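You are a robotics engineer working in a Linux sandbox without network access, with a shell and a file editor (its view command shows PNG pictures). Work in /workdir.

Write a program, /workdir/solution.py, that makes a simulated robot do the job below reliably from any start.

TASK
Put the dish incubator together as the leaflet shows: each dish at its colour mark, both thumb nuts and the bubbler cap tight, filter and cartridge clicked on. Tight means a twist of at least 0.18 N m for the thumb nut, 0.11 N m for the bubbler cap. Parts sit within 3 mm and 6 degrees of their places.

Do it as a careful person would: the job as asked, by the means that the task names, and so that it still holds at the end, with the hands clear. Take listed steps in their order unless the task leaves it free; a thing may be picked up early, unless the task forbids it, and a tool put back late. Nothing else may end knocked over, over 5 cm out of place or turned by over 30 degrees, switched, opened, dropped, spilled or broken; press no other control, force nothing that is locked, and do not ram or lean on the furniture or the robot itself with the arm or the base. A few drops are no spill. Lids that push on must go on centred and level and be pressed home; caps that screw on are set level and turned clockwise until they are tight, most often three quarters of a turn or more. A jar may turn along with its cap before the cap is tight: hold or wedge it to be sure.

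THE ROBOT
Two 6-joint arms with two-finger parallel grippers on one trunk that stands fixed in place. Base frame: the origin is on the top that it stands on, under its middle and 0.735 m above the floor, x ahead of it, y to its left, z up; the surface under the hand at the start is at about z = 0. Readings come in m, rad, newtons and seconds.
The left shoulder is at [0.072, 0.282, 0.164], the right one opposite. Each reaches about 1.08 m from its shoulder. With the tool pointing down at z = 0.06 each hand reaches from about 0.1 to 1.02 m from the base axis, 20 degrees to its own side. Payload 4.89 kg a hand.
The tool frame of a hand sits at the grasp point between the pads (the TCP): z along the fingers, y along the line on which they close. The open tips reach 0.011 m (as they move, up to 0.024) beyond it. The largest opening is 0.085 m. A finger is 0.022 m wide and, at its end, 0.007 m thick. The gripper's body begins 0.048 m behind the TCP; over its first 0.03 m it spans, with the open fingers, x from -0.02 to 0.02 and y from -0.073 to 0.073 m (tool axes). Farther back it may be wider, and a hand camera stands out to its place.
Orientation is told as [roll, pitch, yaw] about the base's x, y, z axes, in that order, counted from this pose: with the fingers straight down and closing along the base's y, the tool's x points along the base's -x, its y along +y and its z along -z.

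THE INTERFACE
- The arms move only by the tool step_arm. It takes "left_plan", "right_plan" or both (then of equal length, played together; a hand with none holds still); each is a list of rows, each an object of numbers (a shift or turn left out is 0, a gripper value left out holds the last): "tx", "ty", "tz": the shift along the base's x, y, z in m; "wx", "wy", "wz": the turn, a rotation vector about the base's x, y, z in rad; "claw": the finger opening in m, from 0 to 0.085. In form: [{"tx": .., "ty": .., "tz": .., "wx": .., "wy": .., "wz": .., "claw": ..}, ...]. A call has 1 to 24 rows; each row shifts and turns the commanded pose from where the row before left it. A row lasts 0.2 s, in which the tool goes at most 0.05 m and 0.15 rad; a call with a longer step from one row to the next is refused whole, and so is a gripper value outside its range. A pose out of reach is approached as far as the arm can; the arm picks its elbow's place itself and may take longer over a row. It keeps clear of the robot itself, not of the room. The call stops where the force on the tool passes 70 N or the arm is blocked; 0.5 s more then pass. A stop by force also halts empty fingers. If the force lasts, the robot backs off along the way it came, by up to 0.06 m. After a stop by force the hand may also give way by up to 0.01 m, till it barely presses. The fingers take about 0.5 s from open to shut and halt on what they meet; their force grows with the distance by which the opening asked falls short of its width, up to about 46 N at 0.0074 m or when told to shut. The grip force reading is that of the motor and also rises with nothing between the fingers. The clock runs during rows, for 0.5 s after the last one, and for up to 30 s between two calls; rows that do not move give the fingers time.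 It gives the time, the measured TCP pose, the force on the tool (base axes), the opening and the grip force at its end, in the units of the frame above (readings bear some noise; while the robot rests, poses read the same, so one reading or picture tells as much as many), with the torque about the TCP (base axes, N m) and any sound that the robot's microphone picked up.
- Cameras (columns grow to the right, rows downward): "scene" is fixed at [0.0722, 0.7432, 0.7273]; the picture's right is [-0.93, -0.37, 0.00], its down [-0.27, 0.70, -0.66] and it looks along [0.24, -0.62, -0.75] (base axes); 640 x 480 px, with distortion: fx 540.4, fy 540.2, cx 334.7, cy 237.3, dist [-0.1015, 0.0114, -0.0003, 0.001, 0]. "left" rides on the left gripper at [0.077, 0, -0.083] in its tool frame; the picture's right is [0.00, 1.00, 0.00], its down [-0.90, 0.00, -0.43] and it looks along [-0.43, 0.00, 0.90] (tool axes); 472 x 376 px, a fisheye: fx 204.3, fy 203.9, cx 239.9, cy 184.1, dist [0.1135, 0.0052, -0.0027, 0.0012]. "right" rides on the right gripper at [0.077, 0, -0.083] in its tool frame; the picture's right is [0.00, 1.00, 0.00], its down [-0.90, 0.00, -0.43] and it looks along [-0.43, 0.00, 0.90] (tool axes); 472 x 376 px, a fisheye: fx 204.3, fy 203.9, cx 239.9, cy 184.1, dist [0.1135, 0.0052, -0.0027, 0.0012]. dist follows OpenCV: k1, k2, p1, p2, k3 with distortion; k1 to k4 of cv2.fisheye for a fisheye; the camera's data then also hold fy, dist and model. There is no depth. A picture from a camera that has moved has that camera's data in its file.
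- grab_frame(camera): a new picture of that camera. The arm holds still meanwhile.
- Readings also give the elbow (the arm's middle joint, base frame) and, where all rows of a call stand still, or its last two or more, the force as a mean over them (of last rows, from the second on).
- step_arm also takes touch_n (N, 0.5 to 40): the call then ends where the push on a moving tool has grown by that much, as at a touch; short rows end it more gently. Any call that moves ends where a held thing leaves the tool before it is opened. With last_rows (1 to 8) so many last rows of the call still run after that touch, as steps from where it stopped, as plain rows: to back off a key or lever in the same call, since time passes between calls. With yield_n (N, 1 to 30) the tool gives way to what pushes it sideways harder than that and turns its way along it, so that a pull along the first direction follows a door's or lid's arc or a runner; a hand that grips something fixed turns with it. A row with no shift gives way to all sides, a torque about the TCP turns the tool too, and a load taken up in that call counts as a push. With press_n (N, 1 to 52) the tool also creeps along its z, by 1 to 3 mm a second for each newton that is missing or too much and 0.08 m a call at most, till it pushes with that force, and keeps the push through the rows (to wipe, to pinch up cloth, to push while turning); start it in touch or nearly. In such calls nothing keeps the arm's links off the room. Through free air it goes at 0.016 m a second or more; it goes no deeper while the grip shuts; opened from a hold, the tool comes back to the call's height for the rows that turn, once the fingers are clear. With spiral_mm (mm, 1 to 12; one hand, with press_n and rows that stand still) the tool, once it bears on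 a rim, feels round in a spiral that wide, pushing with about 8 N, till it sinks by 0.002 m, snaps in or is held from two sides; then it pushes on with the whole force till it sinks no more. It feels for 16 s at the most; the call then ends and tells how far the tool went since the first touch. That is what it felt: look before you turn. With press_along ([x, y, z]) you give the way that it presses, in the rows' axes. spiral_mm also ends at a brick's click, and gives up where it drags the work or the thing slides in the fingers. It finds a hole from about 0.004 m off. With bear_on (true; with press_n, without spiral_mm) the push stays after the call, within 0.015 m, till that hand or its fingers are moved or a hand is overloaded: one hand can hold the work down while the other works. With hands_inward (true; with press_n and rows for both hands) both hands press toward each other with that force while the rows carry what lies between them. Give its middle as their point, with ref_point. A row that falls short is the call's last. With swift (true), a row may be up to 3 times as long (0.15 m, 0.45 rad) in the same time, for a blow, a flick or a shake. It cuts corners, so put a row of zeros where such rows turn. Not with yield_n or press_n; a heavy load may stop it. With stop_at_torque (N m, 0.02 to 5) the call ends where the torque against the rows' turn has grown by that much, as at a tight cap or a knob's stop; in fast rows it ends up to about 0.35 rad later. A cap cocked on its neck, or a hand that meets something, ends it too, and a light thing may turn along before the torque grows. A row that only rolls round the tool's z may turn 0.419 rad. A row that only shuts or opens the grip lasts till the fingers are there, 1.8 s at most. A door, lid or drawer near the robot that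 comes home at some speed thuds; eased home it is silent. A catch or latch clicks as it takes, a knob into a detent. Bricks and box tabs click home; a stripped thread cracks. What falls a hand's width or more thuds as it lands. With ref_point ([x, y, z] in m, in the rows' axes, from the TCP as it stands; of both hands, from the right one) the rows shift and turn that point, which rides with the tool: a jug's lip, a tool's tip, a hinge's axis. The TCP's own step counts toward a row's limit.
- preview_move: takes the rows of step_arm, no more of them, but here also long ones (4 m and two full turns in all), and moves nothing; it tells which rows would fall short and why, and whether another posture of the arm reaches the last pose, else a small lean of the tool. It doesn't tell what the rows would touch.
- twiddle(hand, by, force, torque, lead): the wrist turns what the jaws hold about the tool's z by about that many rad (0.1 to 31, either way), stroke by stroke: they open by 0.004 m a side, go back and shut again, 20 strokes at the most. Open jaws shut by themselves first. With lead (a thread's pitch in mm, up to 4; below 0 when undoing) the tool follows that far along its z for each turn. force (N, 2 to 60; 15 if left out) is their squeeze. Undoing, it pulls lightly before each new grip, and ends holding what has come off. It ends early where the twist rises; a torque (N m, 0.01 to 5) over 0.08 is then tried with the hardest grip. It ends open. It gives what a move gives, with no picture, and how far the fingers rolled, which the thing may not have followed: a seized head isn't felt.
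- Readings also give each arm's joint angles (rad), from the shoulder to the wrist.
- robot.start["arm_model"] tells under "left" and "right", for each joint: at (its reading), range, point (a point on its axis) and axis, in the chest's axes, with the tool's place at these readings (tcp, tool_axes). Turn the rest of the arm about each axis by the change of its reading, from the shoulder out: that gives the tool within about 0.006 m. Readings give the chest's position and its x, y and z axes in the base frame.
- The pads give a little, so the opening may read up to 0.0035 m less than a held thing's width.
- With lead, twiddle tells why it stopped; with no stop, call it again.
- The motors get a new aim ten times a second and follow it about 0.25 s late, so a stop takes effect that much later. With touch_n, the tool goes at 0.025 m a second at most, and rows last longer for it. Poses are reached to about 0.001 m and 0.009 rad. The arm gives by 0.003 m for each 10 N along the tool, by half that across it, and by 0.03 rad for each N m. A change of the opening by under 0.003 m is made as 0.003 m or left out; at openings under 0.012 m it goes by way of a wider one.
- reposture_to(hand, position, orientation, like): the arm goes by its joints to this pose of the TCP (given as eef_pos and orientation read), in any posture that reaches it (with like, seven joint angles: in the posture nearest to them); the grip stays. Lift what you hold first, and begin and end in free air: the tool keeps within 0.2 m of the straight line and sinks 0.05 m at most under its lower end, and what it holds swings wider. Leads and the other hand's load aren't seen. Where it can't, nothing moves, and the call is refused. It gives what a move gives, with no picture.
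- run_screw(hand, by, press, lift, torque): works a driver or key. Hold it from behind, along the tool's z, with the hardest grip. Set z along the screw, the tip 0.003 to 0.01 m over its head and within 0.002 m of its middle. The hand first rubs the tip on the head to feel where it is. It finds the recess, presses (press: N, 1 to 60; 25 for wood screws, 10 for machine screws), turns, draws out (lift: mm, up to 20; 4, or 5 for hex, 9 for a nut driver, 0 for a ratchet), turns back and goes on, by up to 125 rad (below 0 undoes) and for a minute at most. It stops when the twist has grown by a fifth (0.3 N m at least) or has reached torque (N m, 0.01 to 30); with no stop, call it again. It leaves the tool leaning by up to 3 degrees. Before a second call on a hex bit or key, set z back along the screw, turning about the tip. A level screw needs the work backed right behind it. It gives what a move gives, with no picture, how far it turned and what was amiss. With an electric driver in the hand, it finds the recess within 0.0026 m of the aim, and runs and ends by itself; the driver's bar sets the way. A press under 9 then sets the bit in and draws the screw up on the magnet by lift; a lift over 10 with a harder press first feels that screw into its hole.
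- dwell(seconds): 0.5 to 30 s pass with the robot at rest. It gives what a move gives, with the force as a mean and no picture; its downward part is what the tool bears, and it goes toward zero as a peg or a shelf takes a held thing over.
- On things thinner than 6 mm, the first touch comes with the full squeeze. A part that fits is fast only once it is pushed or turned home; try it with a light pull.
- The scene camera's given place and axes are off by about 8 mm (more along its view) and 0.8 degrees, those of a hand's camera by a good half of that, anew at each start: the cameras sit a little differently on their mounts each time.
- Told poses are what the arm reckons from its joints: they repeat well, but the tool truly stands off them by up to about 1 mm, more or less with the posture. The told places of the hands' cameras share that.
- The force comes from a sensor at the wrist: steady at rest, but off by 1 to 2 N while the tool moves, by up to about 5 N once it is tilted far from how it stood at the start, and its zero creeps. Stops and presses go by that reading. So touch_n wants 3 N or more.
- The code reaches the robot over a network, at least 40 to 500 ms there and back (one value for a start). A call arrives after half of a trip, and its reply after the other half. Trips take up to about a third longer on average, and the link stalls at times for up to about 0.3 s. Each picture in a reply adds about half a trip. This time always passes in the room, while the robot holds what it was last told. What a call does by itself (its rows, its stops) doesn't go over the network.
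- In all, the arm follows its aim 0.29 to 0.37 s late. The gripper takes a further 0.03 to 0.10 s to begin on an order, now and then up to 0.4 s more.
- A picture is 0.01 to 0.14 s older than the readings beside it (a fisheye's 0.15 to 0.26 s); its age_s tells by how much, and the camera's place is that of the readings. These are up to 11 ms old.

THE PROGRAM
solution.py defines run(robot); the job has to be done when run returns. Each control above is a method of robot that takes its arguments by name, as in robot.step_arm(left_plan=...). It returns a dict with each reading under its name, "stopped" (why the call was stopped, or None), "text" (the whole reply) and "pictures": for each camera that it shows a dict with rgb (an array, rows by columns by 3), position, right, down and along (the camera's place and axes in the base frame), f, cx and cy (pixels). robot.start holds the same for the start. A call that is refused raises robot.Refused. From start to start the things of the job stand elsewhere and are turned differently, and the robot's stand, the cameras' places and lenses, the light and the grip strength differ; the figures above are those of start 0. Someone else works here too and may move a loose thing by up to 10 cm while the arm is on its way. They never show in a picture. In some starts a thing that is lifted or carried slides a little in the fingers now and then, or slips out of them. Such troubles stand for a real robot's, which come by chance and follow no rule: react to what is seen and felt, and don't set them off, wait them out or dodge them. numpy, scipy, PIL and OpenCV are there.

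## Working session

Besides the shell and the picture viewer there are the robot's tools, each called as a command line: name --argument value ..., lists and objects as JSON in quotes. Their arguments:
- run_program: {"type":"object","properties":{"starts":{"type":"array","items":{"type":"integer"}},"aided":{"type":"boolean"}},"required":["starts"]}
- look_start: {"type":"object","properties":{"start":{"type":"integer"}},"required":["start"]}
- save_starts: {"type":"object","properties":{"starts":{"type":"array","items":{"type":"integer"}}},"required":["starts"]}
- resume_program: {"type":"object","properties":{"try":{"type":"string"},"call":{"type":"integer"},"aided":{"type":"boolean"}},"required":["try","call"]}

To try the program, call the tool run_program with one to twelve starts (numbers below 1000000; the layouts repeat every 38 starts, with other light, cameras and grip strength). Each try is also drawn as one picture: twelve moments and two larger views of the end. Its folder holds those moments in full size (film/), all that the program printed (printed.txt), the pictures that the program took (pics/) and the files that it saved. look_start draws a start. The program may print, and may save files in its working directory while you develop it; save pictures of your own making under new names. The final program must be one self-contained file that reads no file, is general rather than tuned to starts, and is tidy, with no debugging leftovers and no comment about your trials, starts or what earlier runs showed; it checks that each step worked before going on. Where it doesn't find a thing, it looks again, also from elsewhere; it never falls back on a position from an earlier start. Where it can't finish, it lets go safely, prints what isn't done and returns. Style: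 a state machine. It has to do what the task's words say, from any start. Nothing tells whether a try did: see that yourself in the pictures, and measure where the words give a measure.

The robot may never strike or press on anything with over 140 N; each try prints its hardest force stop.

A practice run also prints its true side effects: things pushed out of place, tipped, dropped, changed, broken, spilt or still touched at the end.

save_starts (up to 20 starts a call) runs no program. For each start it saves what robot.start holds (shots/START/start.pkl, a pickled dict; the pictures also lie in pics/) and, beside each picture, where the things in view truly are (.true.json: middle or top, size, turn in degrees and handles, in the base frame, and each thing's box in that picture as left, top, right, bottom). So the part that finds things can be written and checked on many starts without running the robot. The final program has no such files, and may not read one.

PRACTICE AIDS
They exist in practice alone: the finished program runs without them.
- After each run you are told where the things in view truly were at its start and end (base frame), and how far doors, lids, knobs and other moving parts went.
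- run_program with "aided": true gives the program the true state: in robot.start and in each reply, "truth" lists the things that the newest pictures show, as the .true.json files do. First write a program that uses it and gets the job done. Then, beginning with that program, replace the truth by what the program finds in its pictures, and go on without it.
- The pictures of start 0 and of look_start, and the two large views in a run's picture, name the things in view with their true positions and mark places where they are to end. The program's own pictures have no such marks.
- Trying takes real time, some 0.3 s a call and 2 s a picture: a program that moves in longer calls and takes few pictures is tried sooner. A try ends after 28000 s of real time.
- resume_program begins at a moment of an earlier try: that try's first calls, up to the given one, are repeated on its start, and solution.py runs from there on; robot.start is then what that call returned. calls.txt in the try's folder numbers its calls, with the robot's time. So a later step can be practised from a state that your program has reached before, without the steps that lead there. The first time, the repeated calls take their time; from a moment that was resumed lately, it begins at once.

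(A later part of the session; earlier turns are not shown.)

```bash
cd /workdir && cat src/p5_world.py
```

```text
# ---------------------------------------------------------------- the bench, ways over it and grasps

CRUISE, MARGIN = 0.09, 0.02
LEAST_GAP, ROOMY = 1 * MM, 2.2 * MM
LEANS = np.array([0, 15, 30, 45, 60, 75, 90]) * DEG


def distance_to(view, part, pose):
    return length(view.eye - carry(pose, part.shown[0].centre))


class Item:
    """A part of the kit where it was last seen, and the view that showed it there."""

    def __init__(self, part, pose, view=None):
        self.part, self.pose, self.seated = part, pose, False
        self.seen_in(view)

    def seen_in(self, view):
        self.view, self.distance = view, distance_to(view, self.part, self.pose) if view else np.inf

    @property
    def key(self):
        """The middle of the solid that it is known by."""
        return carry(self.pose, self.part.shown[0].centre)

    @property
    def tipped(self):
        """How far it has fallen over; 0 while it more or less stands."""
        return tilt(self.pose) if tilt(self.pose) > (30 if self.part.can_lie else 60) * DEG else 0

    @property
    def perched(self):
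        """Whether it is a flat part that leans on something, so that its tilt is unsure."""
        leans = not self.part.can_lie and not self.tipped and tilt(self.pose) > 2 * DEG
        return leans and self.pose[2, 3] > BOARD_TOP + 2 * MM


@dataclass
class Stance:
    """Where the hand stands to take or leave an item, and how much room it has there."""

    cost: float
    gap: float
    opening: float
    tool: np.ndarray


@dataclass
class Grasp:
    """How an arm takes an item and sets it down. hold is the item's pose in the tool's frame."""

    arm: Arm
    item: Item
    handle: Handle
    hold: np.ndarray
    pick: Stance = None
    place: Stance = None
    aside: bool = False
    in_reach: bool = True

    @property
    def margin(self):
        """The room to leave round the load. What is only put aside may hang askew."""
        return MARGIN + 0.25 * self.item.part.bound * self.aside


class World:
    """All that the arms have to keep clear of."""

    def __init__(self, arms):
        self.arms, self.items = arms, []
        self.bumps = []  # tool poses at which a hand met something
        self.upset = set()  # parts that may have fallen
        self.base = self.bench = None
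        self.leaflet_shift = 0.0

    def other(self, arm):
        return self.arms[1 - self.arms.index(arm)]

    def on_base(self, place, height=0.0, yaw=0.0):
        """A pose on the incubator, from a place in mm."""
        return self.base @ rigid((place[0] * MM, place[1] * MM, height), turn(yaw * Z))

    def missing(self):
        """The parts of the kit whose places are not known."""
        parts = list(KIT)
        for item in self.items:
            parts.remove(item.part)
        return parts

    def loose(self, part):
        """The items of this part to be set next: any on the incubator, else the level and well seen ones first."""
        items = [item for item in self.items if item.part is part and not item.seated]
        items = [item for item in items if self.floor(item.key) > BASE_TOP / 2] or items
        return sorted(items, key=lambda item: (tilt(item.pose) > 3 * DEG, item.distance))

    def tips(self, part):
        """The tilts at which the part may rest on a level face."""
        return np.array([0, *[90] * part.can_lie, *part.falls * (part in self.upset)]) * DEG

    def tops(self):
        """The level faces that something may rest on, the highest first: height, solid and pose."""
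        faces = [(item.part.solids[-1], item.pose) for item in self.items if item.seated and item.part.sides == 2]
        faces += [(HOUSING, self.base), (BOARD, self.bench), (TABLE, self.bench)]
        tops = [(carry(pose, solid.centre)[2] + solid.half[2], solid, pose) for solid, pose in faces]
        return sorted(tops, key=lambda top: -top[0])

    def floor(self, point):
        """The height of the face under this point."""
        return next((height for height, solid, pose in self.tops()
                     if solid.distance(carry(inverse(pose), (*point[:2], height - MM))) <= 6 * MM), 0)

    def obstacles(self, without=None):
        fixed = [(BASE, self.base), *((thing, self.bench) for thing in (BENCH, *FIXTURES))]
        return fixed + [(item.part, item.pose) for item in self.items if item is not without]

    @property
    def leaflet(self):
        return self.bench @ shifted(LEAFLET_POSE, self.leaflet_shift * Y)

    def surroundings(self):
        return [(LEAFLET, self.leaflet), (WALLS, self.bench), (MAST, np.eye(4))]

    @staticmethod
    def gaps(points, obstacles, radius=0.0, far=0.06):
        """For each obstacle, its distance from the nearest point, up to far."""
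        found = np.full(len(obstacles), far)
        radius = np.broadcast_to(radius, len(points))
        for index, (thing, pose) in enumerate(obstacles):
            offset = points - carry(pose, thing.middle)
            near = np.einsum("ij,ij->i", offset, offset) < (thing.bound + radius + far) ** 2
            if near.any():
                found[index] = min(far, (thing.distance(carry(inverse(pose), points[near])) - radius[near]).min())
        return found

    def arm_room(self, arm, tool, points=None):
        """Room, less a margin, from the arm's limits, from itself, the resting arm and the surroundings.

        The margin is smallest at the finger tips.
        """
        inner, outer, room = arm.links(tool)
        if room < 0:
            return room
        points = carry(tool, hand_points(0.0)) if points is None else points
        hand = np.c_[points, -10 * MM * ramp(length(points - tool[:3, 3]), 0.06, 0.04)][::5]
        other = self.other(arm)
        other_hand = beads(other.rest[:3, 3], carry(other.rest, (0.03, 0, -0.1)), 0.08, 2)
        moving = np.vstack([hand, outer])
        return min(room, gap_between(hand, inner) - 0.03,
                   gap_between(moving, np.vstack([*other.links(other.rest)[:2], other_hand])) - 0.012,
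                   self.gaps(moving[:, :3], self.surroundings(), moving[:, 3]).min() - 0.012,
                   self.gaps(outer[:, :3], self.obstacles(), outer[:, 3]).min() - 0.015)

    def is_free(self, arm, tool, opening, load=None, slack=0.0):
        """Whether the hand, and what it carries, is well clear of everything at this pose."""
        points, margin = carry(tool, hand_points(round(opening, 3))), MARGIN
        if load:
            points, margin = np.vstack([points, carry(tool @ load.hold, load.item.part.skin)]), load.margin
        clear = points[:, 2].min() > CRUISE and self.gaps(points, self.obstacles(load and load.item)).min() > margin
        return clear and self.arm_room(arm, tool, points) >= -slack

    def way_out(self, arm, pose, ahead):
        """The roomiest way forward to this x: from between the arm's foot and the mast, or off a wall."""
        way = [pose]
        while way[-1][0, 3] < ahead:
            options = [shifted(way[-1], np.array([20, aside, 0]) * MM) for aside in (0, -6, 6, -15, 15)]
            way.append(max(options, key=lambda tool: self.arm_room(arm, tool)))
        return way

    def route(self, arm, start, goal, opening, load=None, slack=0.0):
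        """The lowest free way that goes straight up, across and straight down; None without one."""
        def free(way):
            return all(self.is_free(arm, tool, opening, load, slack) for tool in way)

        ceilings = sorted({0.3, max(0.3, start[2, 3], goal[2, 3])})
        for ahead, ceiling, height in itertools.product((-1, 0.24, 0.36), ceilings, np.arange(0.11, 0.42, 0.02)):
            above = [rigid((*pose[:2, 3], np.clip(pose[2, 3], height, max(height, ceiling))), pose[:3, :3])
                     for pose in (start, goal)]
            up, down = line(start, above[0]), line(above[1], goal)
            if free(above) and all(self.arm_room(arm, tool) > -5 * MM - slack / 2 for tool in up + down):
                out, back = (self.way_out(arm, pose, ahead) for pose in above)
                across = out[1:] + arm.sweep(out[-1], back[-1]) + back[-2::-1]
                if free(across):
                    return up + across + down
        return None

    def routes(self, arm, goal, opening, load=None):
        """Free ways from where the arm is: direct or with a halt over the board, then with narrower margins."""
        halts = [self.on_base((ahead, -aside * arm.mirror), 0.25)[:3, 3] for ahead in (60, 150) for aside in (150, 0)]
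        for slack in (0, 6 * MM):
            yield self.route(arm, arm.pose, goal, opening, load, slack)
            for point in halts:
                halt = rigid(point, attitude(arm.pan(rigid(point, DOWN))))
                first = self.route(arm, arm.pose, halt, opening, load, slack)
                second = first and self.route(arm, halt, goal, opening, load, slack)
                yield second and first + second

    def vantage(self, arm, point, yaws, heights, asides=(0,)):
        """A way to a pose at which the arm's camera is over this point, or this far aside; None without one."""
        for height, yaw, aside in itertools.product(heights, yaws, asides):
            axes = attitude(yaw)
            tool = rigid((*(point - axes @ (0.75 * LENS + aside * Y))[:2], height), axes)
            inner = arm.links(tool)[0]
            in_sight = gap_between(beads(carry(tool, LENS), point, 0.02, 8), inner) > 0
            way = in_sight and self.is_free(arm, tool, WIDE_OPEN) and self.route(arm, arm.pose, tool, WIDE_OPEN)
            if way:
                return way
        return None

    def stance(self, grasp, gripping, slack=0.0):
        """How the hand stands round its item at this pose, with the best opening; None without room."""
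        arm, width, tool = grasp.arm, grasp.handle.width, gripping @ inverse(grasp.hold)
        shut, others = carry(tool, hand_points(width)), self.obstacles(grasp.item)
        if arm.links(tool)[2] < -3 * slack or self.gaps(shut, others, far=0.01).min() < LEAST_GAP - slack:
            return None
        room = min(self.arm_room(arm, shifted(tool, rise * Z), shut + rise * Z) for rise in (0, HOVER, 2 * HOVER))
        if room < -3 * slack:
            return None
        roll = abs(wrap(yaw_and_lean(tool)[0] - arm.pan(tool)))
        bumps = sum(np.allclose(tool, bump, atol=(0.2, 0.2, 0.2, 5 * MM)) for bump in self.bumps)
        awkward, options = 0.3 * np.exp(-room / 0.01) + 0.03 * roll + abs(tool[2, 1]) + 2 * bumps, []
        for play in (10 * MM, 6.5 * MM, 4 * MM, 2.5 * MM):
            opening = round(min(width + 2 * play, WIDE_OPEN), 3)
            points = carry(tool, hand_points(opening))
            points = points[points[:, 2] < 0.17]
            column = np.vstack([points + rise * Z for rise in (0, 0.012, 0.025, 0.045)])
            gaps = self.gaps(column, [*others, (grasp.item.part, gripping)], far=0.02)
            if gaps.min() > LEAST_GAP - slack:
                cost = np.exp(-gaps / (4 * MM)).sum() + awkward
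                options.append(Stance(cost, LEAST_GAP if bumps else gaps.min(), opening, tool))
            if gaps[:-1].min() > 2 * MM + play:
                break
        return min(options, key=lambda option: option.cost, default=None)

    def best_stance(self, grasp, pose, most_lean=78 * DEG):
        """Of the turns about the item's axis that look alike, the one at which the hand stands best."""
        count, options = grasp.item.part.sides or 18, []
        if count > 4 and tilt(pose) > 10 * DEG:
            pose = rigid(pose[:3, 3], level_across(pose[:3, 2]))
        for angle in np.arange(count) * 2 * np.pi / count:
            gripping = pose @ rigid(rotation=turn(angle * Z))
            tool = gripping @ inverse(grasp.hold)
            if abs(tool[2, 1]) < 0.3 and angle_between(tool[:3, 2], -Z) < most_lean:
                options.append(self.stance(grasp, gripping))
        return min(filter(None, options), key=lambda option: option.cost, default=None)

    def picks(self, item, handle, arms, size, slide):
        """The grasps by which the item can be lifted, with the hand leaning off its axis by this much."""
        for arm, lean in itertools.product(arms, {size, -size}):
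            grasp = Grasp(arm, item, handle, handle.hold(lean, item.tipped, slide))
            grasp.pick = self.best_stance(grasp, item.pose, (53 if item.tipped else 62) * DEG)
            if grasp.pick:
                yield grasp

    def grasps(self, item, goal, arms):
        """Ways to take the item and set it upright at goal: the roomy and upright ones first."""
        def cost(grasp):
            return grasp.pick.cost + grasp.place.cost + 0.3 * arms.index(grasp.arm)

        tipped, tight = item.tipped, []
        slides = (0, 5 * MM, 9 * MM, -5 * MM) if tipped else (0, 2 * MM)
        for slide, size in itertools.product(slides, sorted(LEANS, key=lambda size: max(size, abs(tipped - size)))):
            found = []
            for grasp in self.picks(item, item.part.handle, arms, size, slide):
                grasp.place = self.best_stance(grasp, goal)
                if grasp.place:
                    (found if min(grasp.pick.gap, grasp.place.gap) > ROOMY else tight).append(grasp)
            yield from sorted(found, key=cost)
        yield from sorted(tight, key=cost)

    def detours(self, item, goal, arms):
        """Ways to move the item to a free spot; with a goal, to one from which it can be taken there.

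        An item that is upside down is first turned onto its side.
        """
        part = item.part
        handles = [part.handle, *(part.spares if 0 < item.tipped < UPTURNED or not part.can_lie else ())]
        picks = [grasp for handle in handles for size, slide in handle.variants(item.tipped)
                 for grasp in self.picks(item, handle, arms, size, slide)]
        picks.sort(key=lambda grasp: (grasp.pick.gap < ROOMY, grasp.pick.cost + 2 * grasp.pick.tool[2, 2]))
        if item.tipped > UPTURNED:
            picks, goal = [grasp for grasp in picks if grasp.hold[2, 2] < -np.cos(item.tipped - 25 * DEG)], None
        return self.asides(item, picks, goal) if picks else ()

    def asides(self, item, picks, goal):
        """The best of these grasps that are within reach, each time with a free spot as the place."""
        lies, near = item.pose, item.key if goal is None else (item.key + goal[:3, 3]) / 2
        for spot in itertools.islice(self.spots(item, near), 120):
            for grasp in [grasp for grasp in picks if grasp.in_reach][:8]:
                grasp.place, grasp.aside = self.best_stance(grasp, spot, 62 * DEG), True
                if grasp.place:
                    item.pose = spot
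                    onward = goal is None or any(each.pick.gap > ROOMY for each in self.grasps(item, goal, self.arms))
                    item.pose = lies
                    if onward:
                        yield grasp
                    break

    def clearings(self, item, goal, arms):
        """Ways to move a loose neighbour that keeps the hands off the item."""
        items = self.items
        for other in items:
            if other is not item and not other.seated and length(other.key - item.key) < 0.16:
                self.items = [each for each in items if each is not other]
                helps = any(self.grasps(item, goal, arms))
                self.items = items
                if helps:
                    yield from self.detours(other, None, arms)

    def ways(self, items, goal, arms):
        """All grasps that get one of these items nearer to goal, the direct ones first."""
        for plan, item in itertools.product((self.grasps, self.detours, self.clearings), items):
            if not (item.perched and plan == self.grasps):
                yield from plan(item, goal, arms)

    def spots(self, item, near):
        """Poses in which the item could rest, clear of all else, on the board or the table."""
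        part, others = item.part, self.obstacles(item)[:1] + self.obstacles(item)[2:] + self.surroundings()
        yaws = () if part is CAP else (0, 90) if part.sides == 2 else (0,)
        rotations = [self.base[:3, :3] @ turn(yaw * DEG * Z) for yaw in yaws]
        if part is CAP or item.tipped:
            tip = (60 if part in (NUT, FILTER) else 90) * DEG  # on their rims they could fall either way
            rotations += [turn(yaw * DEG * Z) @ turn(tip * X) for yaw in range(0, 360, 45)]
        grid = itertools.product(np.arange(-200, 201, 40) * MM, np.arange(-480, 481, 40) * MM, [0])
        for point in sorted(carry(self.bench, list(grid)), key=lambda point: length(point - near)):
            for rotation in rotations:
                skin = (part.skin - part.middle) @ rotation.T + point
                floors = {self.floor(corner) for corner in skin[::9] + 0.5 * (skin[::9] - point)}
                if len(floors) == 1 and point[0] > 0.15 and length((point - item.key)[:2]) > 0.05:
                    rise = (max(floors) + 1 * MM - skin[:, 2].min()) * Z
                    if self.gaps(skin + rise, others).min() > 0.035:
                        yield rigid(point + rise - rotation @ part.middle, rotation)
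```

```bash
cd /workdir && cat src/p7_job.py
```

```text
# ---------------------------------------------------------------- the job

MOST_TROUBLES = 12
MOST_SLIDE = 16 * MM
LOOK_TURNS = np.array([0, 40, -40, 80, -80, 120, -120]) * DEG
TAPS = np.vstack([radius * MM * circle(count) for radius, count in [(0, 1), (1.5, 6), (0.6, 2), (3, 7)]])
LOOKOUTS = list(itertools.product((60, 190, -70, -170), (0, -200, 200, -380, 380, -540, 540)))


@dataclass(eq=False)
class Step:
    """One picture of the leaflet. Sizes are in mm, on the incubator.

    The part comes to rest loose above its final height, and is then screwed down (pitch, twist),
    clicked on, or left as it is. On its way to that rest it meets what guides it at the height
    entry, and rim is the lowest height at which it can stick. The carrier is the step that it rests
    on, and covered are the steps that cannot be put right after it.
    """

    part: Part
    place: tuple
    height: float = 0
    loose: float = 0
    entry: float = 0
    rim: float = 0
    yaw: float = 0
    carrier: "Step" = None
    covered: tuple = ()
    pitch: float = 0
    twist: float = 0
    item: Item = None
    turns: float = 0
    done: bool = False

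    @property
    def guided(self):
        """Whether the part goes on a stud, a nipple or into a socket, which sets its place."""
        return self.entry > 5

    def sunk(self):
        """How far the part has been screwed down."""
        return min(self.turns * self.pitch, self.loose) * MM

    def nominal(self, world):
        return world.on_base(self.place, self.height * MM, self.yaw)

    def final(self, world):
        """Where the part belongs, given where the part under it has come to stand."""
        goal = self.nominal(world)
        if self.carrier:
            goal = self.carrier.item.pose @ inverse(self.carrier.nominal(world)) @ goal
        return goal

    def rest(self, world):
        return shifted(self.final(world), self.loose * MM * Z)


def leaflet_steps(marks):
    plates = {place[1]: Step(PLATE, place, entry=4, rim=8, yaw=90 * DEG) for place in PLATE_PLACES}
    dishes = [Step(DISHES[colour], (np.sign(x) * WELL_OFFSET, y), WELL_FLOOR, entry=4, rim=4, carrier=plates[y])
              for colour, (x, y) in marks.items()]
    cover = Step(COVER, (0, 50), entry=18, rim=16, covered=(*plates.values(), *dishes))
    nuts = [Step(NUT, place, 38, loose=6, entry=10, rim=9, pitch=1, twist=0.3) for place in STUD_PLACES]
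    bottle = Step(BOTTLE, SOCKET_PLACE, entry=18, rim=16)
    cap = Step(CAP, SOCKET_PLACE, 20, loose=9, entry=39, rim=4, carrier=bottle, pitch=3, twist=0.22)
    return [*cover.covered, cover, *nuts, bottle, cap,
            Step(FILTER, SOCKET_PLACE, 73, loose=1, entry=8, rim=8, carrier=cap),
            Step(CARTRIDGE, NIPPLE_PLACE, loose=5, entry=6, rim=6)]


class Job:
    """The state machine. Each state is a method that returns the next one."""

    def __init__(self, robot):
        self.link = Link(robot)
        self.arms = [Arm(self.link, side) for side in ("left", "right")]
        self.world = World(self.arms)
        self.eyes = Eyes(self.world)
        self.arm, self.steps, self.step, self.grasp = self.arms[0], [], None, None
        self.holding, self.last_seen, self.in_doubt = False, {}, ()
        self.troubles = collections.Counter()

    def run(self):
        state = self.survey
        while state:
            try:
                state = state()
            except Trouble as trouble:
                print(f"{self.step.part.name if self.step else 'survey'}: {trouble}")
                self.troubles[self.step] += 1
                state = self.recover if self.troubles[self.step] < MOST_TROUBLES else self.give_up

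    # ------------------------------------------------------------ moves shared by the states

    def park(self, arm):
        if length((arm.pose - arm.rest)[:3, 3]) < 10 * MM:
            return
        if self.world.base is None:
            above = shifted(arm.pose, max(0, 0.42 - arm.pose[2, 3]) * Z)
            arm.follow(line(arm.pose, above) + arm.sweep(above, arm.rest))
        else:
            arm.follow(self.way(arm, arm.rest, arm.opening))

    def way(self, arm, goal, opening, load=None):
        way = next(filter(None, self.world.routes(arm, goal, opening, load)), None)
        if not way:
            raise Trouble(f"there is no free way for the {arm.side} hand")
        return way

    def travel(self, arm, way, opening=None):
        """Take this arm along a free way, with the other one out of the way."""
        self.park(self.world.other(arm))
        self.arm = arm
        if opening:
            arm.set_fingers(min(opening, arm.opening))
        arm.follow(way)
        if opening:
            arm.set_fingers(opening)

    def hover(self, arm, stance):
        above = shifted(stance.tool, HOVER * Z)
        self.travel(arm, self.way(arm, above, min(stance.opening, arm.opening)), stance.opening)

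    def go_over(self, arm, point, yaws, heights, asides=(0,)):
        """Bring the arm's camera over a point. Returns whether that could be done."""
        way = self.world.vantage(arm, point, yaws, heights, asides)
        if way:
            self.park(self.world.other(arm))
        if not way or not arm.reaches(way):
            return False
        self.travel(arm, way, WIDE_OPEN)
        return True

    def look_at(self, point, heights, side=0):
        """Look at a point from above with whichever arm can, from another side at each new try."""
        arms = sorted(self.arms, key=lambda arm: (arm is not self.arm) * 0.15 + length(arm.shoulder - point))
        for aside, arm in itertools.product((0, 0.07, 0.14), arms):
            yaws = arm.pan(rigid(point, DOWN)) + np.roll(LOOK_TURNS, -self.troubles[self.step] - side)
            if self.go_over(arm, point, yaws, heights, {aside, -aside}):
                return self.eyes.look(arm)
        return None

    def arms_in_turn(self):
        return [self.arm, self.world.other(self.arm)]

    def can_do(self, grasp):
        """Whether there is a way to the grasp's stances, and the arm can follow it."""
        arm, world = grasp.arm, self.world
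        there = [arm.pose] if self.holding else world.route(arm, arm.pose, grasp.pick.tool, grasp.pick.opening)
        if there:
            self.park(world.other(arm))
        grasp.in_reach = bool(there) and arm.reaches(there)
        onward = grasp.in_reach and world.route(arm, there[-1], grasp.place.tool, grasp.handle.width, grasp)
        return bool(onward) and arm.reaches(there + onward)

    def let_go(self):
        grasp = self.grasp
        grasp.item.pose = grasp.arm.pose @ grasp.hold
        grasp.item.seen_in(None)
        grasp.arm.ease_off()
        grasp.arm.set_fingers(grasp.place.opening)
        self.holding = False
        grasp.arm.rise()

    def stand_over(self, item):
        """Bring a hand, upright, over a seated item."""
        for arm in self.arms_in_turn():
            self.grasp = Grasp(arm, item, item.part.handle, item.part.handle.hold())
            self.grasp.pick = self.world.best_stance(self.grasp, item.pose)
            if self.grasp.pick:
                return self.hover(arm, self.grasp.pick)
        raise Trouble("neither hand can stand over it")

    def take_again(self):
        """Come down round the step's seated item. Returns the tool's pose there."""
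        if not np.allclose(self.arm.pose, shifted(self.grasp.pick.tool, HOVER * Z), atol=0.015):
            self.stand_over(self.step.item)
        grasp = self.grasp
        tool = grasp.item.part.likest(grasp.item.pose, grasp.pick.tool @ grasp.hold) @ inverse(grasp.hold)
        self.arm.move(shifted(tool, 0.75 * HOVER * Z))
        self.arm.lower(tool)
        return tool

    def leave(self, tool):
        """Open the fingers, and go back to where the hand stood over this pose."""
        arm = self.arm
        arm.ease_off()
        arm.set_fingers(self.grasp.pick.opening)
        arm.rise()
        arm.follow(arm.sweep(arm.pose, shifted(tool, HOVER * Z), elbow_room=0))

    def tries(self):
        """Try to get the held item in, at its place and round it. Yields how high it stands each time."""
        step, arm, tool = self.step, self.grasp.arm, self.grasp.place.tool
        for offset in TAPS:
            arm.move(shifted(tool, offset + (arm.pose - tool)[2, 3] * Z))
            if not arm.feel(shifted(tool, offset - 5 * MM * Z)):
                raise Trouble("nothing bears it at its place")
            yield (arm.pose - tool)[2, 3]
            for options in [{}, {"spiral_mm": 3 if offset.any() else 5}] * step.guided:
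                arm.press(9, 4, **options)
                yield (arm.pose - tool)[2, 3]
            arm.ease_off()
            arm.rise((step.rim + 3) * MM)

    def sits_right(self, step, view):
        """Whether the view shows the step's item in its place; if so, its pose is corrected."""
        item, before = step.item, step.item.pose
        if not view or not self.eyes.settle(item, view, on_the_flat(3 * MM, 5 * DEG)):
            return False
        shift, swing = item.part.apart(item.pose, shifted(step.rest(self.world), -step.sunk() * Z))
        right = shift < (4.5 if step.guided else 2.3) * MM and swing < (8 if step.guided else 4) * DEG
        item.pose = before if not right else midway(before, item.pose) if step.guided or step.done else item.pose
        return right

    def undo(self, step):
        """Count the step's item as loose again, and so what rests on it."""
        for each in self.steps:
            if each.item and step in (each, each.carrier):
                each.item.seated = False
                each.item, each.done = None, False

    def forget(self, item):
        self.last_seen[item.part] = item.key
        self.world.items = [each for each in self.world.items if each is not item]

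    # ------------------------------------------------------------ states

    def survey(self):
        """Find the incubator, learn the cameras' errors on it, and list the parts."""
        world, eyes = self.world, self.eyes
        for arm in self.arms:
            self.park(arm)
        views = [arm.picture(world.other(arm)) for arm in self.arms]
        world.base = world.bench = eyes.find_base(views)
        if world.base is None:
            raise Trouble("the incubator is not in sight")
        wide = []
        for arm in self.arms:
            facing = heading(world.base)
            if self.go_over(arm, world.on_base((60, -200 * arm.mirror))[:3, 3], facing + LOOK_TURNS / 2, (0.3, 0.36)):
                wide.append(arm.picture(world.other(arm)))
            near = [arm.picture(world.other(arm)) for side in np.array([-55, 20, 95]) * DEG * arm.mirror
                    if self.go_over(arm, carry(world.base, MAT.centre), facing + side + LOOK_TURNS / 3, (0.14, 0.18))]
            if len(near) < 2 or not eyes.calibrate(near):
                raise Trouble(f"the {arm.side} camera did not get a clear look at the incubator")
        for view in views + wide:
            view.recalibrate()
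        eyes.find_board(wide + views)
        eyes.find_leaflet(wide + views)
        eyes.search(wide)
        self.steps = leaflet_steps(eyes.marks)
        return self.choose

    def choose(self):
        """Take up the first step that is not done."""
        step = next((step for step in self.steps if not step.done), None)
        if step is None:
            return self.finish
        if step is not self.step:
            self.step, self.in_doubt = step, step.covered
        if step.item:
            return self.check
        return self.seek if step.part in self.world.missing() else self.inspect

    def seek(self):
        """Look round for the step's part, beginning where it was last seen."""
        part, world = self.step.part, self.world
        world.upset.add(part)
        points = [world.on_base(place)[:3, 3] for place in LOOKOUTS]
        if part in self.last_seen:
            points = sorted([self.last_seen[part], *points], key=lambda point: length(point - self.last_seen[part]))
        for point in points:
            if self.look_at(point, (0.22, 0.28, 0.34)) and part not in world.missing():
                break
        if world.loose(part):
            return self.inspect
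        self.troubles[self.step] += 3
        raise Trouble("it was not found")

    def inspect(self):
        """Look at the part from straight above."""
        item = self.world.loose(self.step.part)[0]
        self.last_seen[item.part], earlier = item.key, item.view
        view = self.look_at(carry(item.pose, item.part.middle), (0.14, 0.17, 0.2))
        items = self.world.loose(item.part)
        if not items:
            raise Trouble("it is no longer where it was seen")
        if view and item in items:
            self.eyes.refine(item, view, earlier)
        return self.plan

    def plan(self):
        """Choose an item and a grasp: straight to its place, or else to a spot from which that works."""
        items, goal = self.world.loose(self.step.part), self.step.rest(self.world)
        self.grasp = next(filter(self.can_do, self.world.ways(items, goal, self.arms_in_turn())), None)
        if self.grasp is None:
            self.forget(items[0])
            raise Trouble("neither hand can take it")
        return self.review if self.in_doubt and not self.grasp.aside else self.approach

    def review(self):
        """Look whether the parts that this step builds on are still in their places."""
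        steps, self.in_doubt = self.in_doubt, ()
        for side in (0, 3, 4):
            view = self.look_at(np.mean([step.item.key for step in steps], axis=0), (0.17, 0.2, 0.24), side)
            steps = [step for step in steps if not self.sits_right(step, view)]
            if not steps:
                return self.choose
        for step in steps:
            self.undo(step)
        raise Trouble(f"the {steps[0].part.name} has left its place")

    def approach(self):
        """Stand over the item, look again, and aim at where it is now."""
        grasp, world = self.grasp, self.world
        arm, part, expected = grasp.arm, grasp.item.part, grasp.pick.tool @ grasp.hold
        self.last_seen[part], earlier = grasp.item.key, grasp.item.view
        self.hover(arm, grasp.pick)
        view = self.eyes.look(arm)
        item = min(world.loose(part), key=lambda item: part.apart(item.pose, expected)[0], default=None)
        if item is None or part.apart(item.pose, expected)[0] > (70 if part is BOTTLE else 20) * MM:
            raise Trouble("it is no longer where it was seen")
        if not self.eyes.refine(item, view, earlier):
            self.forget(item)
            raise Trouble("it cannot be made out from above")
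        grasp.item, (shift, swing) = item, part.apart(item.pose, expected)
        stance = world.stance(grasp, part.likest(item.pose, expected), slack=1.5 * MM)
        if shift > 15 * MM or swing > 20 * DEG or not stance:
            raise Trouble("it lies otherwise than it seemed")
        grasp.pick = stance
        return self.grip

    def grip(self):
        """Come down round the item and close the fingers on it."""
        grasp = self.grasp
        arm, item = grasp.arm, grasp.item
        arm.move(shifted(grasp.pick.tool, 0.75 * HOVER * Z))
        arm.set_fingers(grasp.pick.opening)
        try:
            arm.lower(grasp.pick.tool)
        except Trouble:
            self.world.bumps.append(grasp.pick.tool)
            raise
        arm.set_fingers(grasp.handle.shut)
        if not arm.holds(grasp.handle, 1.6 * MM):
            self.forget(item)
            raise Trouble("the fingers did not close on it")
        self.holding, self.link.sounds = True, ""
        return self.put_aside if grasp.aside else self.deliver

    def deliver(self):
        """Carry the item over its place, and look at the place from there."""
        grasp, step, world = self.grasp, self.step, self.world
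        arm, item = grasp.arm, grasp.item
        above = shifted(grasp.place.tool, (step.entry + 25) * MM * Z)
        self.travel(arm, self.way(arm, above, grasp.handle.width, grasp))
        item.pose = arm.pose @ grasp.hold
        view = self.eyes.look(arm, item)
        if step.carrier:
            under, before = step.carrier.item, step.carrier.item.pose
            self.eyes.settle(under, view, on_the_flat(1 * MM, 1 * DEG), LEAST_MERIT)
            under.pose = midway(before, under.pose)
        tool = item.part.likest(step.rest(world), grasp.place.tool @ grasp.hold) @ inverse(grasp.hold)
        grasp.place.tool, moved = tool, length((tool - grasp.place.tool)[:2, 3])
        if moved > 15 * MM:
            raise Trouble("its place has moved")
        return self.seat

    def seat(self):
        """Lower the item by feel until it rests in its place, and let go.

        It may have slid down in the fingers, so a touch well under the highest one counts as well.
        """
        grasp, step = self.grasp, self.step
        highest = step.rim * MM
        grasp.arm.move(shifted(grasp.place.tool, (step.entry + 20) * MM * Z))
        for height in self.tries():
            highest = max(highest, height)
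            if not grasp.arm.holds(grasp.handle):
                raise Trouble("it slipped out of the fingers")
            if height < min(highest - step.rim / 2 * MM, MOST_SLIDE):
                break
        else:
            raise Trouble("it does not go in")
        self.let_go()
        step.item, step.turns, grasp.item.seated = grasp.item, 0, True
        rest = step.rest(self.world)
        step.item.pose = shifted(rest, (step.item.pose - rest)[:3, 3] * (0.5, 0.5, 0))
        return self.check

    def put_aside(self):
        """Set the item down on the spot that its grasp names."""
        grasp = self.grasp
        arm, above = grasp.arm, shifted(grasp.place.tool, grasp.margin * Z)
        self.travel(arm, self.way(arm, above, grasp.handle.width, grasp))
        arm.feel(shifted(grasp.place.tool, -6 * MM * Z))
        self.let_go()
        return self.choose

    def check(self):
        """Look from above whether the item has come to rest in its place."""
        step, item = self.step, self.step.item
        if step.loose or length(yaw_and_lean(self.arm.pose)[1]) > 20 * DEG:
            self.stand_over(item)
        views = (self.look_at(item.key, (0.2, 0.24), side) if side else self.eyes.look(self.arm) for side in (0, 3, 4))
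        if not any(self.sits_right(step, view) for view in views):
            self.undo(step)
            raise Trouble("it does not sit right")
        step.done = not step.loose
        return self.choose if step.done else self.screw if step.pitch else self.click

    def screw(self):
        """Turn a nut or the cap clockwise until it takes the twist."""
        step, tool = self.step, self.take_again()
        arm, due, tight = self.arm, step.loose / step.pitch, False
        while not tight and step.turns < due + 3:
            arm.shift_to((step.item.pose @ inverse(self.grasp.hold))[:3, 3])
            reply = self.link.call("twiddle", hand=arm.side, by=3 * np.pi, torque=step.twist, lead=step.pitch)
            before, tight = step.sunk(), "torque asked" in str(reply["stopped"])
            step.turns += max(reply["fingers rolled"] / (2 * np.pi), 0.2)
            step.item.pose = shifted(step.item.pose, (before - step.sunk()) * Z)
        self.leave(tool)
        if not tight:
            self.undo(step)
            raise Trouble("it did not get tight")
        step.done = True
        return self.choose

    def click(self):
        """Push the filter or the cartridge down, harder and harder, until it is heard to snap on."""
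        step, tool = self.step, self.take_again()
        self.arm.set_fingers(step.part.handle.shut)
        for force in (20, 32, 43, 52):
            self.arm.press(force, 10)
            if "snap" in self.link.sounds:
                break
        self.leave(tool)
        if "snap" not in self.link.sounds:
            self.undo(step)
            raise Trouble("it did not click")
        step.item.pose = shifted(step.item.pose, -step.loose * MM * Z)
        step.done = True
        return self.choose

    def recover(self):
        """Get the hand empty and clear, so that the step can begin again."""
        arm, grasp = self.arm, self.grasp
        if not self.steps:
            return self.survey
        self.world.upset.add(self.step.part)
        carrier = self.step.carrier
        self.in_doubt = self.step.covered or ([carrier] if carrier and self.holding and not carrier.loose else ())
        if self.holding and not arm.holds(grasp.handle):
            self.holding = False
            grasp.item.pose = arm.pose @ grasp.hold
            self.forget(grasp.item)
        if self.holding and np.allclose(arm.pose, grasp.pick.tool, atol=(0.05, 0.05, 0.05, 3 * MM)):
            grasp.place = grasp.pick
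            self.world.bumps.append(grasp.pick.tool)
            self.let_go()
        if self.holding:
            grasp.item.pose = grasp.pick.tool @ grasp.hold
            if not any(map(self.can_do, self.world.asides(grasp.item, [grasp], None))):
                grasp.place = grasp.pick
            return self.put_aside
        if arm.opening < self.step.part.handle.width + 4 * MM:
            arm.set_fingers(self.step.part.handle.width + 10 * MM)
        if not self.world.is_free(arm, arm.pose, arm.opening):
            arm.rise()
        if arm.links(arm.pose)[2] < 0:
            self.park(arm)
        return self.choose

    def give_up(self):
        """Set down what the hand still holds, right where it is."""
        with contextlib.suppress(Trouble):
            if self.holding:
                self.arm.feel(shifted(self.arm.pose, -self.arm.pose[2, 3] * Z), step=3 * MM)
                self.let_go()
        return self.finish

    def finish(self):
        """Take the hands clear and tell what is left undone."""
        for arm in self.arms_in_turn():
            with contextlib.suppress(Trouble):
                self.park(arm)
        undone = [step.part.name for step in self.steps if not step.done] if self.steps else ["everything"]
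        print("Not done: " + ", ".join(undone) if undone else "All done.")


def run(robot):
    Job(robot).run()
```

```bash
cd /workdir && cat src/p2_models.py; cat t53.py t37.py
```

```text
UPTURNED = 120 * DEG


class Thing:
    """Solids that belong together, in a frame at the middle of their underside."""

    def __init__(self, solids):
        self.solids = solids
        self.middle = np.mean([solid.centre for solid in solids], axis=0)
        self.bound = max(length(np.abs(solid.centre - self.middle) + solid.half) for solid in solids)

    def distance(self, points):
        return np.min([solid.distance(points) for solid in self.solids], axis=0)


class Handle:
    """Where a part is taken, given in mm.

    width: its size between the fingers. height: where they take it when it stands, and bite: how
    far their tips go past that. lying: height and bite for when it lies, if it can.
    along: how far from its middle they take it.
    """

    def __init__(self, width, height, bite, lying=(), along=0, fragile=False):
        self.width, self.height, self.bite, self.along = width * MM, height * MM, bite * MM, along * MM
        self.lying = [size * MM for size in lying]
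        self.shut = self.width - 4 * MM if fragile else 0.0

    def hold(self, lean=0.0, tipped=0.0, slide=0.0):
        """The part's pose in the frame of a tool that takes it across its x, leaning off its axis.

        Slanted pads take a standing part near their lower corners.
        """
        if self.lying and 0 < tipped < 160 * DEG:
            height, bite = self.lying
            slant, side = abs(tipped - abs(lean)), 0
        else:
            height, bite = self.height, self.bite
            slant, side = abs(wrap(lean, np.pi)), np.clip(14 * np.sin(wrap(lean, np.pi)), -7, 7) * MM
        depth = np.clip((bite - (PAD_HALF_WIDTH - abs(side)) * np.sin(slant)) / np.cos(slant), 0, 14 * MM)
        axes = turn(lean * X) @ np.array([Y, X, -Z]).T
        return inverse(rigid((0, self.along, height + slide) + axes @ (side, 0, depth - tip_reach(self.width)), axes))

    def variants(self, tipped):
        """The leans and slides at which a part that is tipped by this angle may be lifted."""
        if tipped:
            return itertools.product(tipped + np.arange(-45, 46, 15) * DEG, np.array([0, 5, -2.5, -5]) * MM)
        return itertools.product(np.arange(0, 61, 15) * DEG, (0, 2 * MM))


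class Ends(Handle):
    """The two ends of a lying part, as a handle."""

    def __init__(self, width, bite):
        super().__init__(width, width / 2, bite)

    def hold(self, lean=0.0, tipped=0.0, slide=0.0):
        way = np.copysign(1, lean)
        axes = np.array([-way * X, way * Z, Y]).T
        return inverse(rigid(self.height * Z + (self.bite - tip_reach(self.width)) * Y, axes))

    def variants(self, tipped):
        return [(90 * DEG, 0)]


class Part(Thing):
    """A loose part of the kit. Its first solid is the one that is looked for in pictures.

    sides: how many turns about its axis look alike (0: round). heart: the paint at its middle.
    spares: further handles, by which it can be moved aside. falls: further tilts, in
    degrees, at which it may come to rest after a fall. underside: what it shows upside down.
    """

    def __init__(self, name, solids, handle, sides=0, unseen=(), heart=None, spares=(), falls=(), underside=()):
        super().__init__([*solids, *unseen])
        self.name, self.shown, self.handle, self.spares, self.sides = name, solids, handle, spares, sides
        self.heart, self.can_lie = heart or solids[0].paint, bool(handle.lying)
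        self.falls, self.underside = falls, underside or solids
        self.skins = {solid: solid.skin(max(4 * MM, solid.half.max() / 6)) for solid in [*self.solids, *underside]}
        self.skin = np.vstack([self.skins[solid][0] for solid in self.solids])

    def looks(self, pose):
        """The solids by which the part is known at this pose."""
        return self.underside if tilt(pose) > UPTURNED else self.shown

    def likest(self, pose, model):
        """Of the poses in which the part looks as it does at pose, the nearest to model."""
        between = inverse(pose) @ model
        twist = np.arctan2(between[1, 0] - between[0, 1], between[0, 0] + between[1, 1])
        if self.sides:
            twist -= wrap(twist, 2 * np.pi / self.sides)
        return pose @ rigid(rotation=turn(twist * Z))

    def apart(self, first, second):
        """The distance and the angle between two poses of the part."""
        first, key = self.likest(first, second), self.shown[0].centre
        return length(carry(first, key) - carry(second, key)), length(rotvec(first[:3, :3] @ second[:3, :3].T))


COLOURS = ("red", "green", "blue", "yellow")
PLATE = Part("dish plate", [Solid("yellow", (28, 52), 0, 13, holes=[(18.6, 26, 1), (18.6, -26, 1)], sheen=0.72)],
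             Handle(56, 7, 4.5), sides=2, spares=[Handle(56, 7, 4.5, along=along) for along in (22, 42)])
DISHES = {colour: Part(colour + " dish", [Solid(colour, 18, 7, 14, holes=[(11, 0, 1)])],
                       Handle(37, 10.5, 4, fragile=True), unseen=[Solid("glass", 17.5, 0, 7)], heart="glass",
                       falls=(90, 180), underside=[Solid("pink", 17.3, 0, 3, sheen=0.7)])
          for colour in COLOURS}
COVER = Part("cover", [Solid("blue", (5.2, 25.2), 38, 57.6, sheen=0.5)],
             Handle(12, 49, 6.5), sides=2, unseen=[Solid("glass", (62, 81), 0, 38)])
NUT = Part("thumb nut", [Solid("black", 12.7, 4, 14, holes=[(3, 0, 1)], sheen=0.26), Solid("black", 7, 0, 4)],
           Handle(25.4, 9, 5, lying=(8, 9.7)))
BOTTLE = Part("bottle", [Solid("white", 12, 54, 68, holes=[(8, 0, 1)]), Solid("glass", (17.1, 17.1), 0, 53.5),
                         Solid("water", (15.2, 15.2), 2.5, 34.5)],
              Handle(34, 42, 10, lying=(38, 14)), sides=4, spares=[Handle(34, 18, 10, lying=(18, 14)), Ends(68, 11)])
CAP = Part("bubbler cap", [Solid("blue", 17, 35, 53), Solid("white", 4, 53, 63), Solid("white", 2.8, 0, 35)],
           Handle(34, 44, 7, lying=(44, 14)), spares=[Handle(5.6, 19, 8, lying=(19, 8)), Ends(63, 11)], falls=(145,),
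           underside=[Solid("blue", 17, 35, 53, holes=[(13, 0, -1)]), Solid("white", 2.8, 0, 35)])
FILTER = Part("gas filter", [Solid("yellow", 15, 12, 20), Solid("white", 3, 20, 32)],
              Handle(30, 16, 6, lying=(16, 9)), unseen=[Solid("white", 7, 0, 12)], falls=(54, 130),
              underside=[Solid("yellow", 15, 12, 20), Solid("white", 6.5, 0, 12)])
CARTRIDGE = Part("cartridge", [Solid("black", 12.9, 12, 50), Solid("green", 12.8, 50, 58),
                               Solid("white", 13, 0, 12, holes=[(4.3, 0, -1)])],
                 Handle(26, 45, 12, lying=(41, 10)), spares=[Handle(26, 20, 12, lying=(20, 10)), Ends(58, 9)])
KIT = [PLATE, PLATE, *DISHES.values(), COVER, NUT, NUT, BOTTLE, CAP, FILTER, CARTRIDGE]

# The incubator's frame lies on its top face: x toward the leaflet, y to the left. Sizes in mm.
BOARD_TOP, BASE_TOP = 8 * MM, 48 * MM
TUBE_PLAY = 3 * MM  # under the tube of a cap that hangs in the holder
PLATE_PLACES = [(0, 93), (0, 7)]
MARK_PLACES = [(69, 93), (69, 7), (-69, 93), (-69, 7)]
STUD_PLACES = [(44, 50), (-44, 50)]
SOCKET_PLACE, NIPPLE_PLACE, HOLDER_PLACE = (30, -92), (-40, -100), (132, -322)
WELL_OFFSET, WELL_FLOOR = 26, 9
MAT = Solid("mat", (63.9, 82.9), -0.02, 0, (0, 50))
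RING = Solid("white", 13.6, -0.02, 0, NIPPLE_PLACE)
BOARD = Solid("board", (155, 380), -48, -40, (72, -2))
HOUSING = Solid("white", (76, 140), -40, -0.1, (0, -2))
HOLDER = Solid("white", 16, -40, -2, HOLDER_PLACE, holes=[(4, 0, 1)])
SOCKET = Solid("white", (22.5, 22.5), 0, 18, SOCKET_PLACE)
STUDS = [Solid("white", 3, 0, 54, place) for place in STUD_PLACES]
PINS = [Solid("white", 4, -40, -31, place) for place in [(100, -257), (33, -324), (-33, -324)]]
TABLE = Solid("white", (2000, 2000), -148, -48)
BENCH = Thing([TABLE, BOARD])
WALLS = Thing([Solid("white", (50, 2000), -50, 1500, (516, 0)), Solid("white", (2000, 50), -50, 1500, (0, -728))])
NIPPLE = Solid("white", 4, 0, 10, NIPPLE_PLACE)
BRACKETS = [Solid("white", (7, 7), 0, 6, (x, middle + y)) for _, middle in PLATE_PLACES
            for x, y in itertools.product((-49, 49), (-25, 25))]
BASE = Thing([HOUSING, SOCKET, NIPPLE, *STUDS, *BRACKETS])
FIXTURES = [Thing([HOLDER]), Thing(PINS)]
LEAFLET = Thing([Solid("white", (30, 212), 0, 300, (30, 0))])
LEAFLET_POSE = rigid((245 * MM, 0, -BASE_TOP), turn(27 * DEG * Y))
MAST = Thing([Solid("black", 50, 0, 60), Solid("black", 36, 60, 85), Solid("black", (72, 28), 82, 108, (-30, 0)),
              Solid("black", 22, 108, 900, (-6, 0))])


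# ---------------------------------------------------------------- the hand

WIDE_OPEN = 0.085
DOWN = np.diag([-1.0, 1.0, -1.0])
LENS = np.array([0.077, 0, -0.083])
PAD_HALF_WIDTH = 11 * MM
WRIST_SOLIDS = [Solid("hand", 39, -145, -85), Solid("hand", (19, 18), -113, -76, (82, 0)),
                Solid("hand", (20, 8), -122, -96, (52, 0)), Solid("hand", (15, 20), -114, -76, (-44, 0))]


def tip_reach(opening):
    """How far the finger tips stand beyond the TCP."""
    return np.sqrt(0.0575 ** 2 - (opening / 2 - 0.0056) ** 2) - 0.033


def finger_solids(opening):
    half, tip = opening / 2 / MM, tip_reach(opening) / MM
    solids = [Solid("hand", (20, max(63, half + 31)), -100, min(-48, tip - 62))]
    for side in (-1, 1):
        solids += [Solid("hand", (11.5, 4), tip - 40, tip, (0, side * (half + 4))),
                   Solid("hand", (14, 9), tip - 48, tip - 36, (0, side * (half + 9))),
                   Solid("hand", (19, 16), tip - 64, tip - 45, (0, side * (half + 15)))]
    return solids


@functools.lru_cache(maxsize=None)
def hand_points(opening):
    """Points on the hand's surface, in the tool's frame."""
    solids = finger_solids(opening) + WRIST_SOLIDS
    points = [solid.skin(np.clip(solid.half.min(), 6 * MM, 12 * MM))[0] for solid in solids]
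    corners = np.array(list(itertools.product((-1, 1), repeat=3)))
    return np.vstack(points + [solid.centre + corners * solid.half for solid in solids if not solid.round])


def attitude(yaw, lean=np.zeros(3)):
    """The tool pointing down, turned by yaw and then leaned by a level rotation vector."""
    return turn(lean) @ turn(yaw * Z) @ DOWN


def yaw_and_lean(tool):
    lean = shortest_turn(-Z, tool[:3, 2])
    return heading(turn(-lean) @ tool[:3, :3] @ DOWN), lean
from t37 import *
def lst(r,n,part,k=8):
    v,w,e=state(r,n); w.upset.add(part); e.observe(v)
    st=[s for s in leaflet_steps(e.marks) if s.part is part][-1]; goal=shifted(st.nominal(w),st.loose*MM*Z); it=w.loose(part)[0]; print(carry(inverse(w.bench),it.key)/MM,vs(part,it.pose,v.truth))
    t=time.time()
    for g in itertools.islice(w.ways([it],goal,w.arms),k):
        print(g.item.part.name,g.arm.side,'w%d a%d lean %.0f/%.0f gap %.1f/%.1f'%(g.handle.width/MM,g.handle.along/MM,*(length(yaw_and_lean(p.tool)[1])/DEG for p in (g.pick,g.place)),g.pick.gap/MM,g.place.gap/MM),g.aside,g.pick.tool[:3,2],parts(w,g.arm,g.pick.tool)[:6],bool(w.route(g.arm,g.arm.rest,g.pick.tool,g.pick.opening)),'%.0fs'%(time.time()-t)); g.in_reach=False
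if __name__=='__main__': lst('030_start143',14,PLATE); lst('030_start148',67,CAP,4)
from rv import *
import sys
def parts(w,a,t,op=.085):
    P=carry(t,hand_points(op)); inner,outer,room=a.links(t); hand=np.c_[P[::5],np.zeros(len(P[::5]))]; o=w.other(a); mv=np.vstack([hand,outer])
    oh=beads(o.rest[:3, 3], carry(o.rest, (0.03, 0, -0.1)), 0.08, 2)
    return np.round(np.array([room,gap_between(hand,inner)-.03,gap_between(mv,np.vstack([*o.links(o.rest)[:2],oh]))-.012,*w.gaps(mv[:,:3],w.surroundings(),mv[:,3])-.012,w.gaps(outer[:,:3],w.obstacles(),outer[:,3]).min()-.015,P[:,2].min()-CRUISE])/MM)
if __name__=='__main__':
  for r,n in (('029_start83',36),('029_start130',19)):
    v,w,e=state(r,n); a=w.arms[v.x['side']=='right']; print(r,v.label,a.side,'lim self other leaflet wall mast obst cruise')
    print(v.tool[:3,3]/MM,yaw_and_lean(v.tool)[0]/DEG,a.pan(v.tool)/DEG,parts(w,a,v.tool),'rest',a.rest[:3,3]/MM)
    for z in (.14,.2,.3,.4,.5,.62): print(z,parts(w,a,rigid((*v.tool[:2,3],z),v.tool[:3,:3])),parts(w,a,rigid((*a.rest[:2,3],z),DOWN)))
    W=w.route(a,v.tool,a.rest,.085); print(W and len(W))
```

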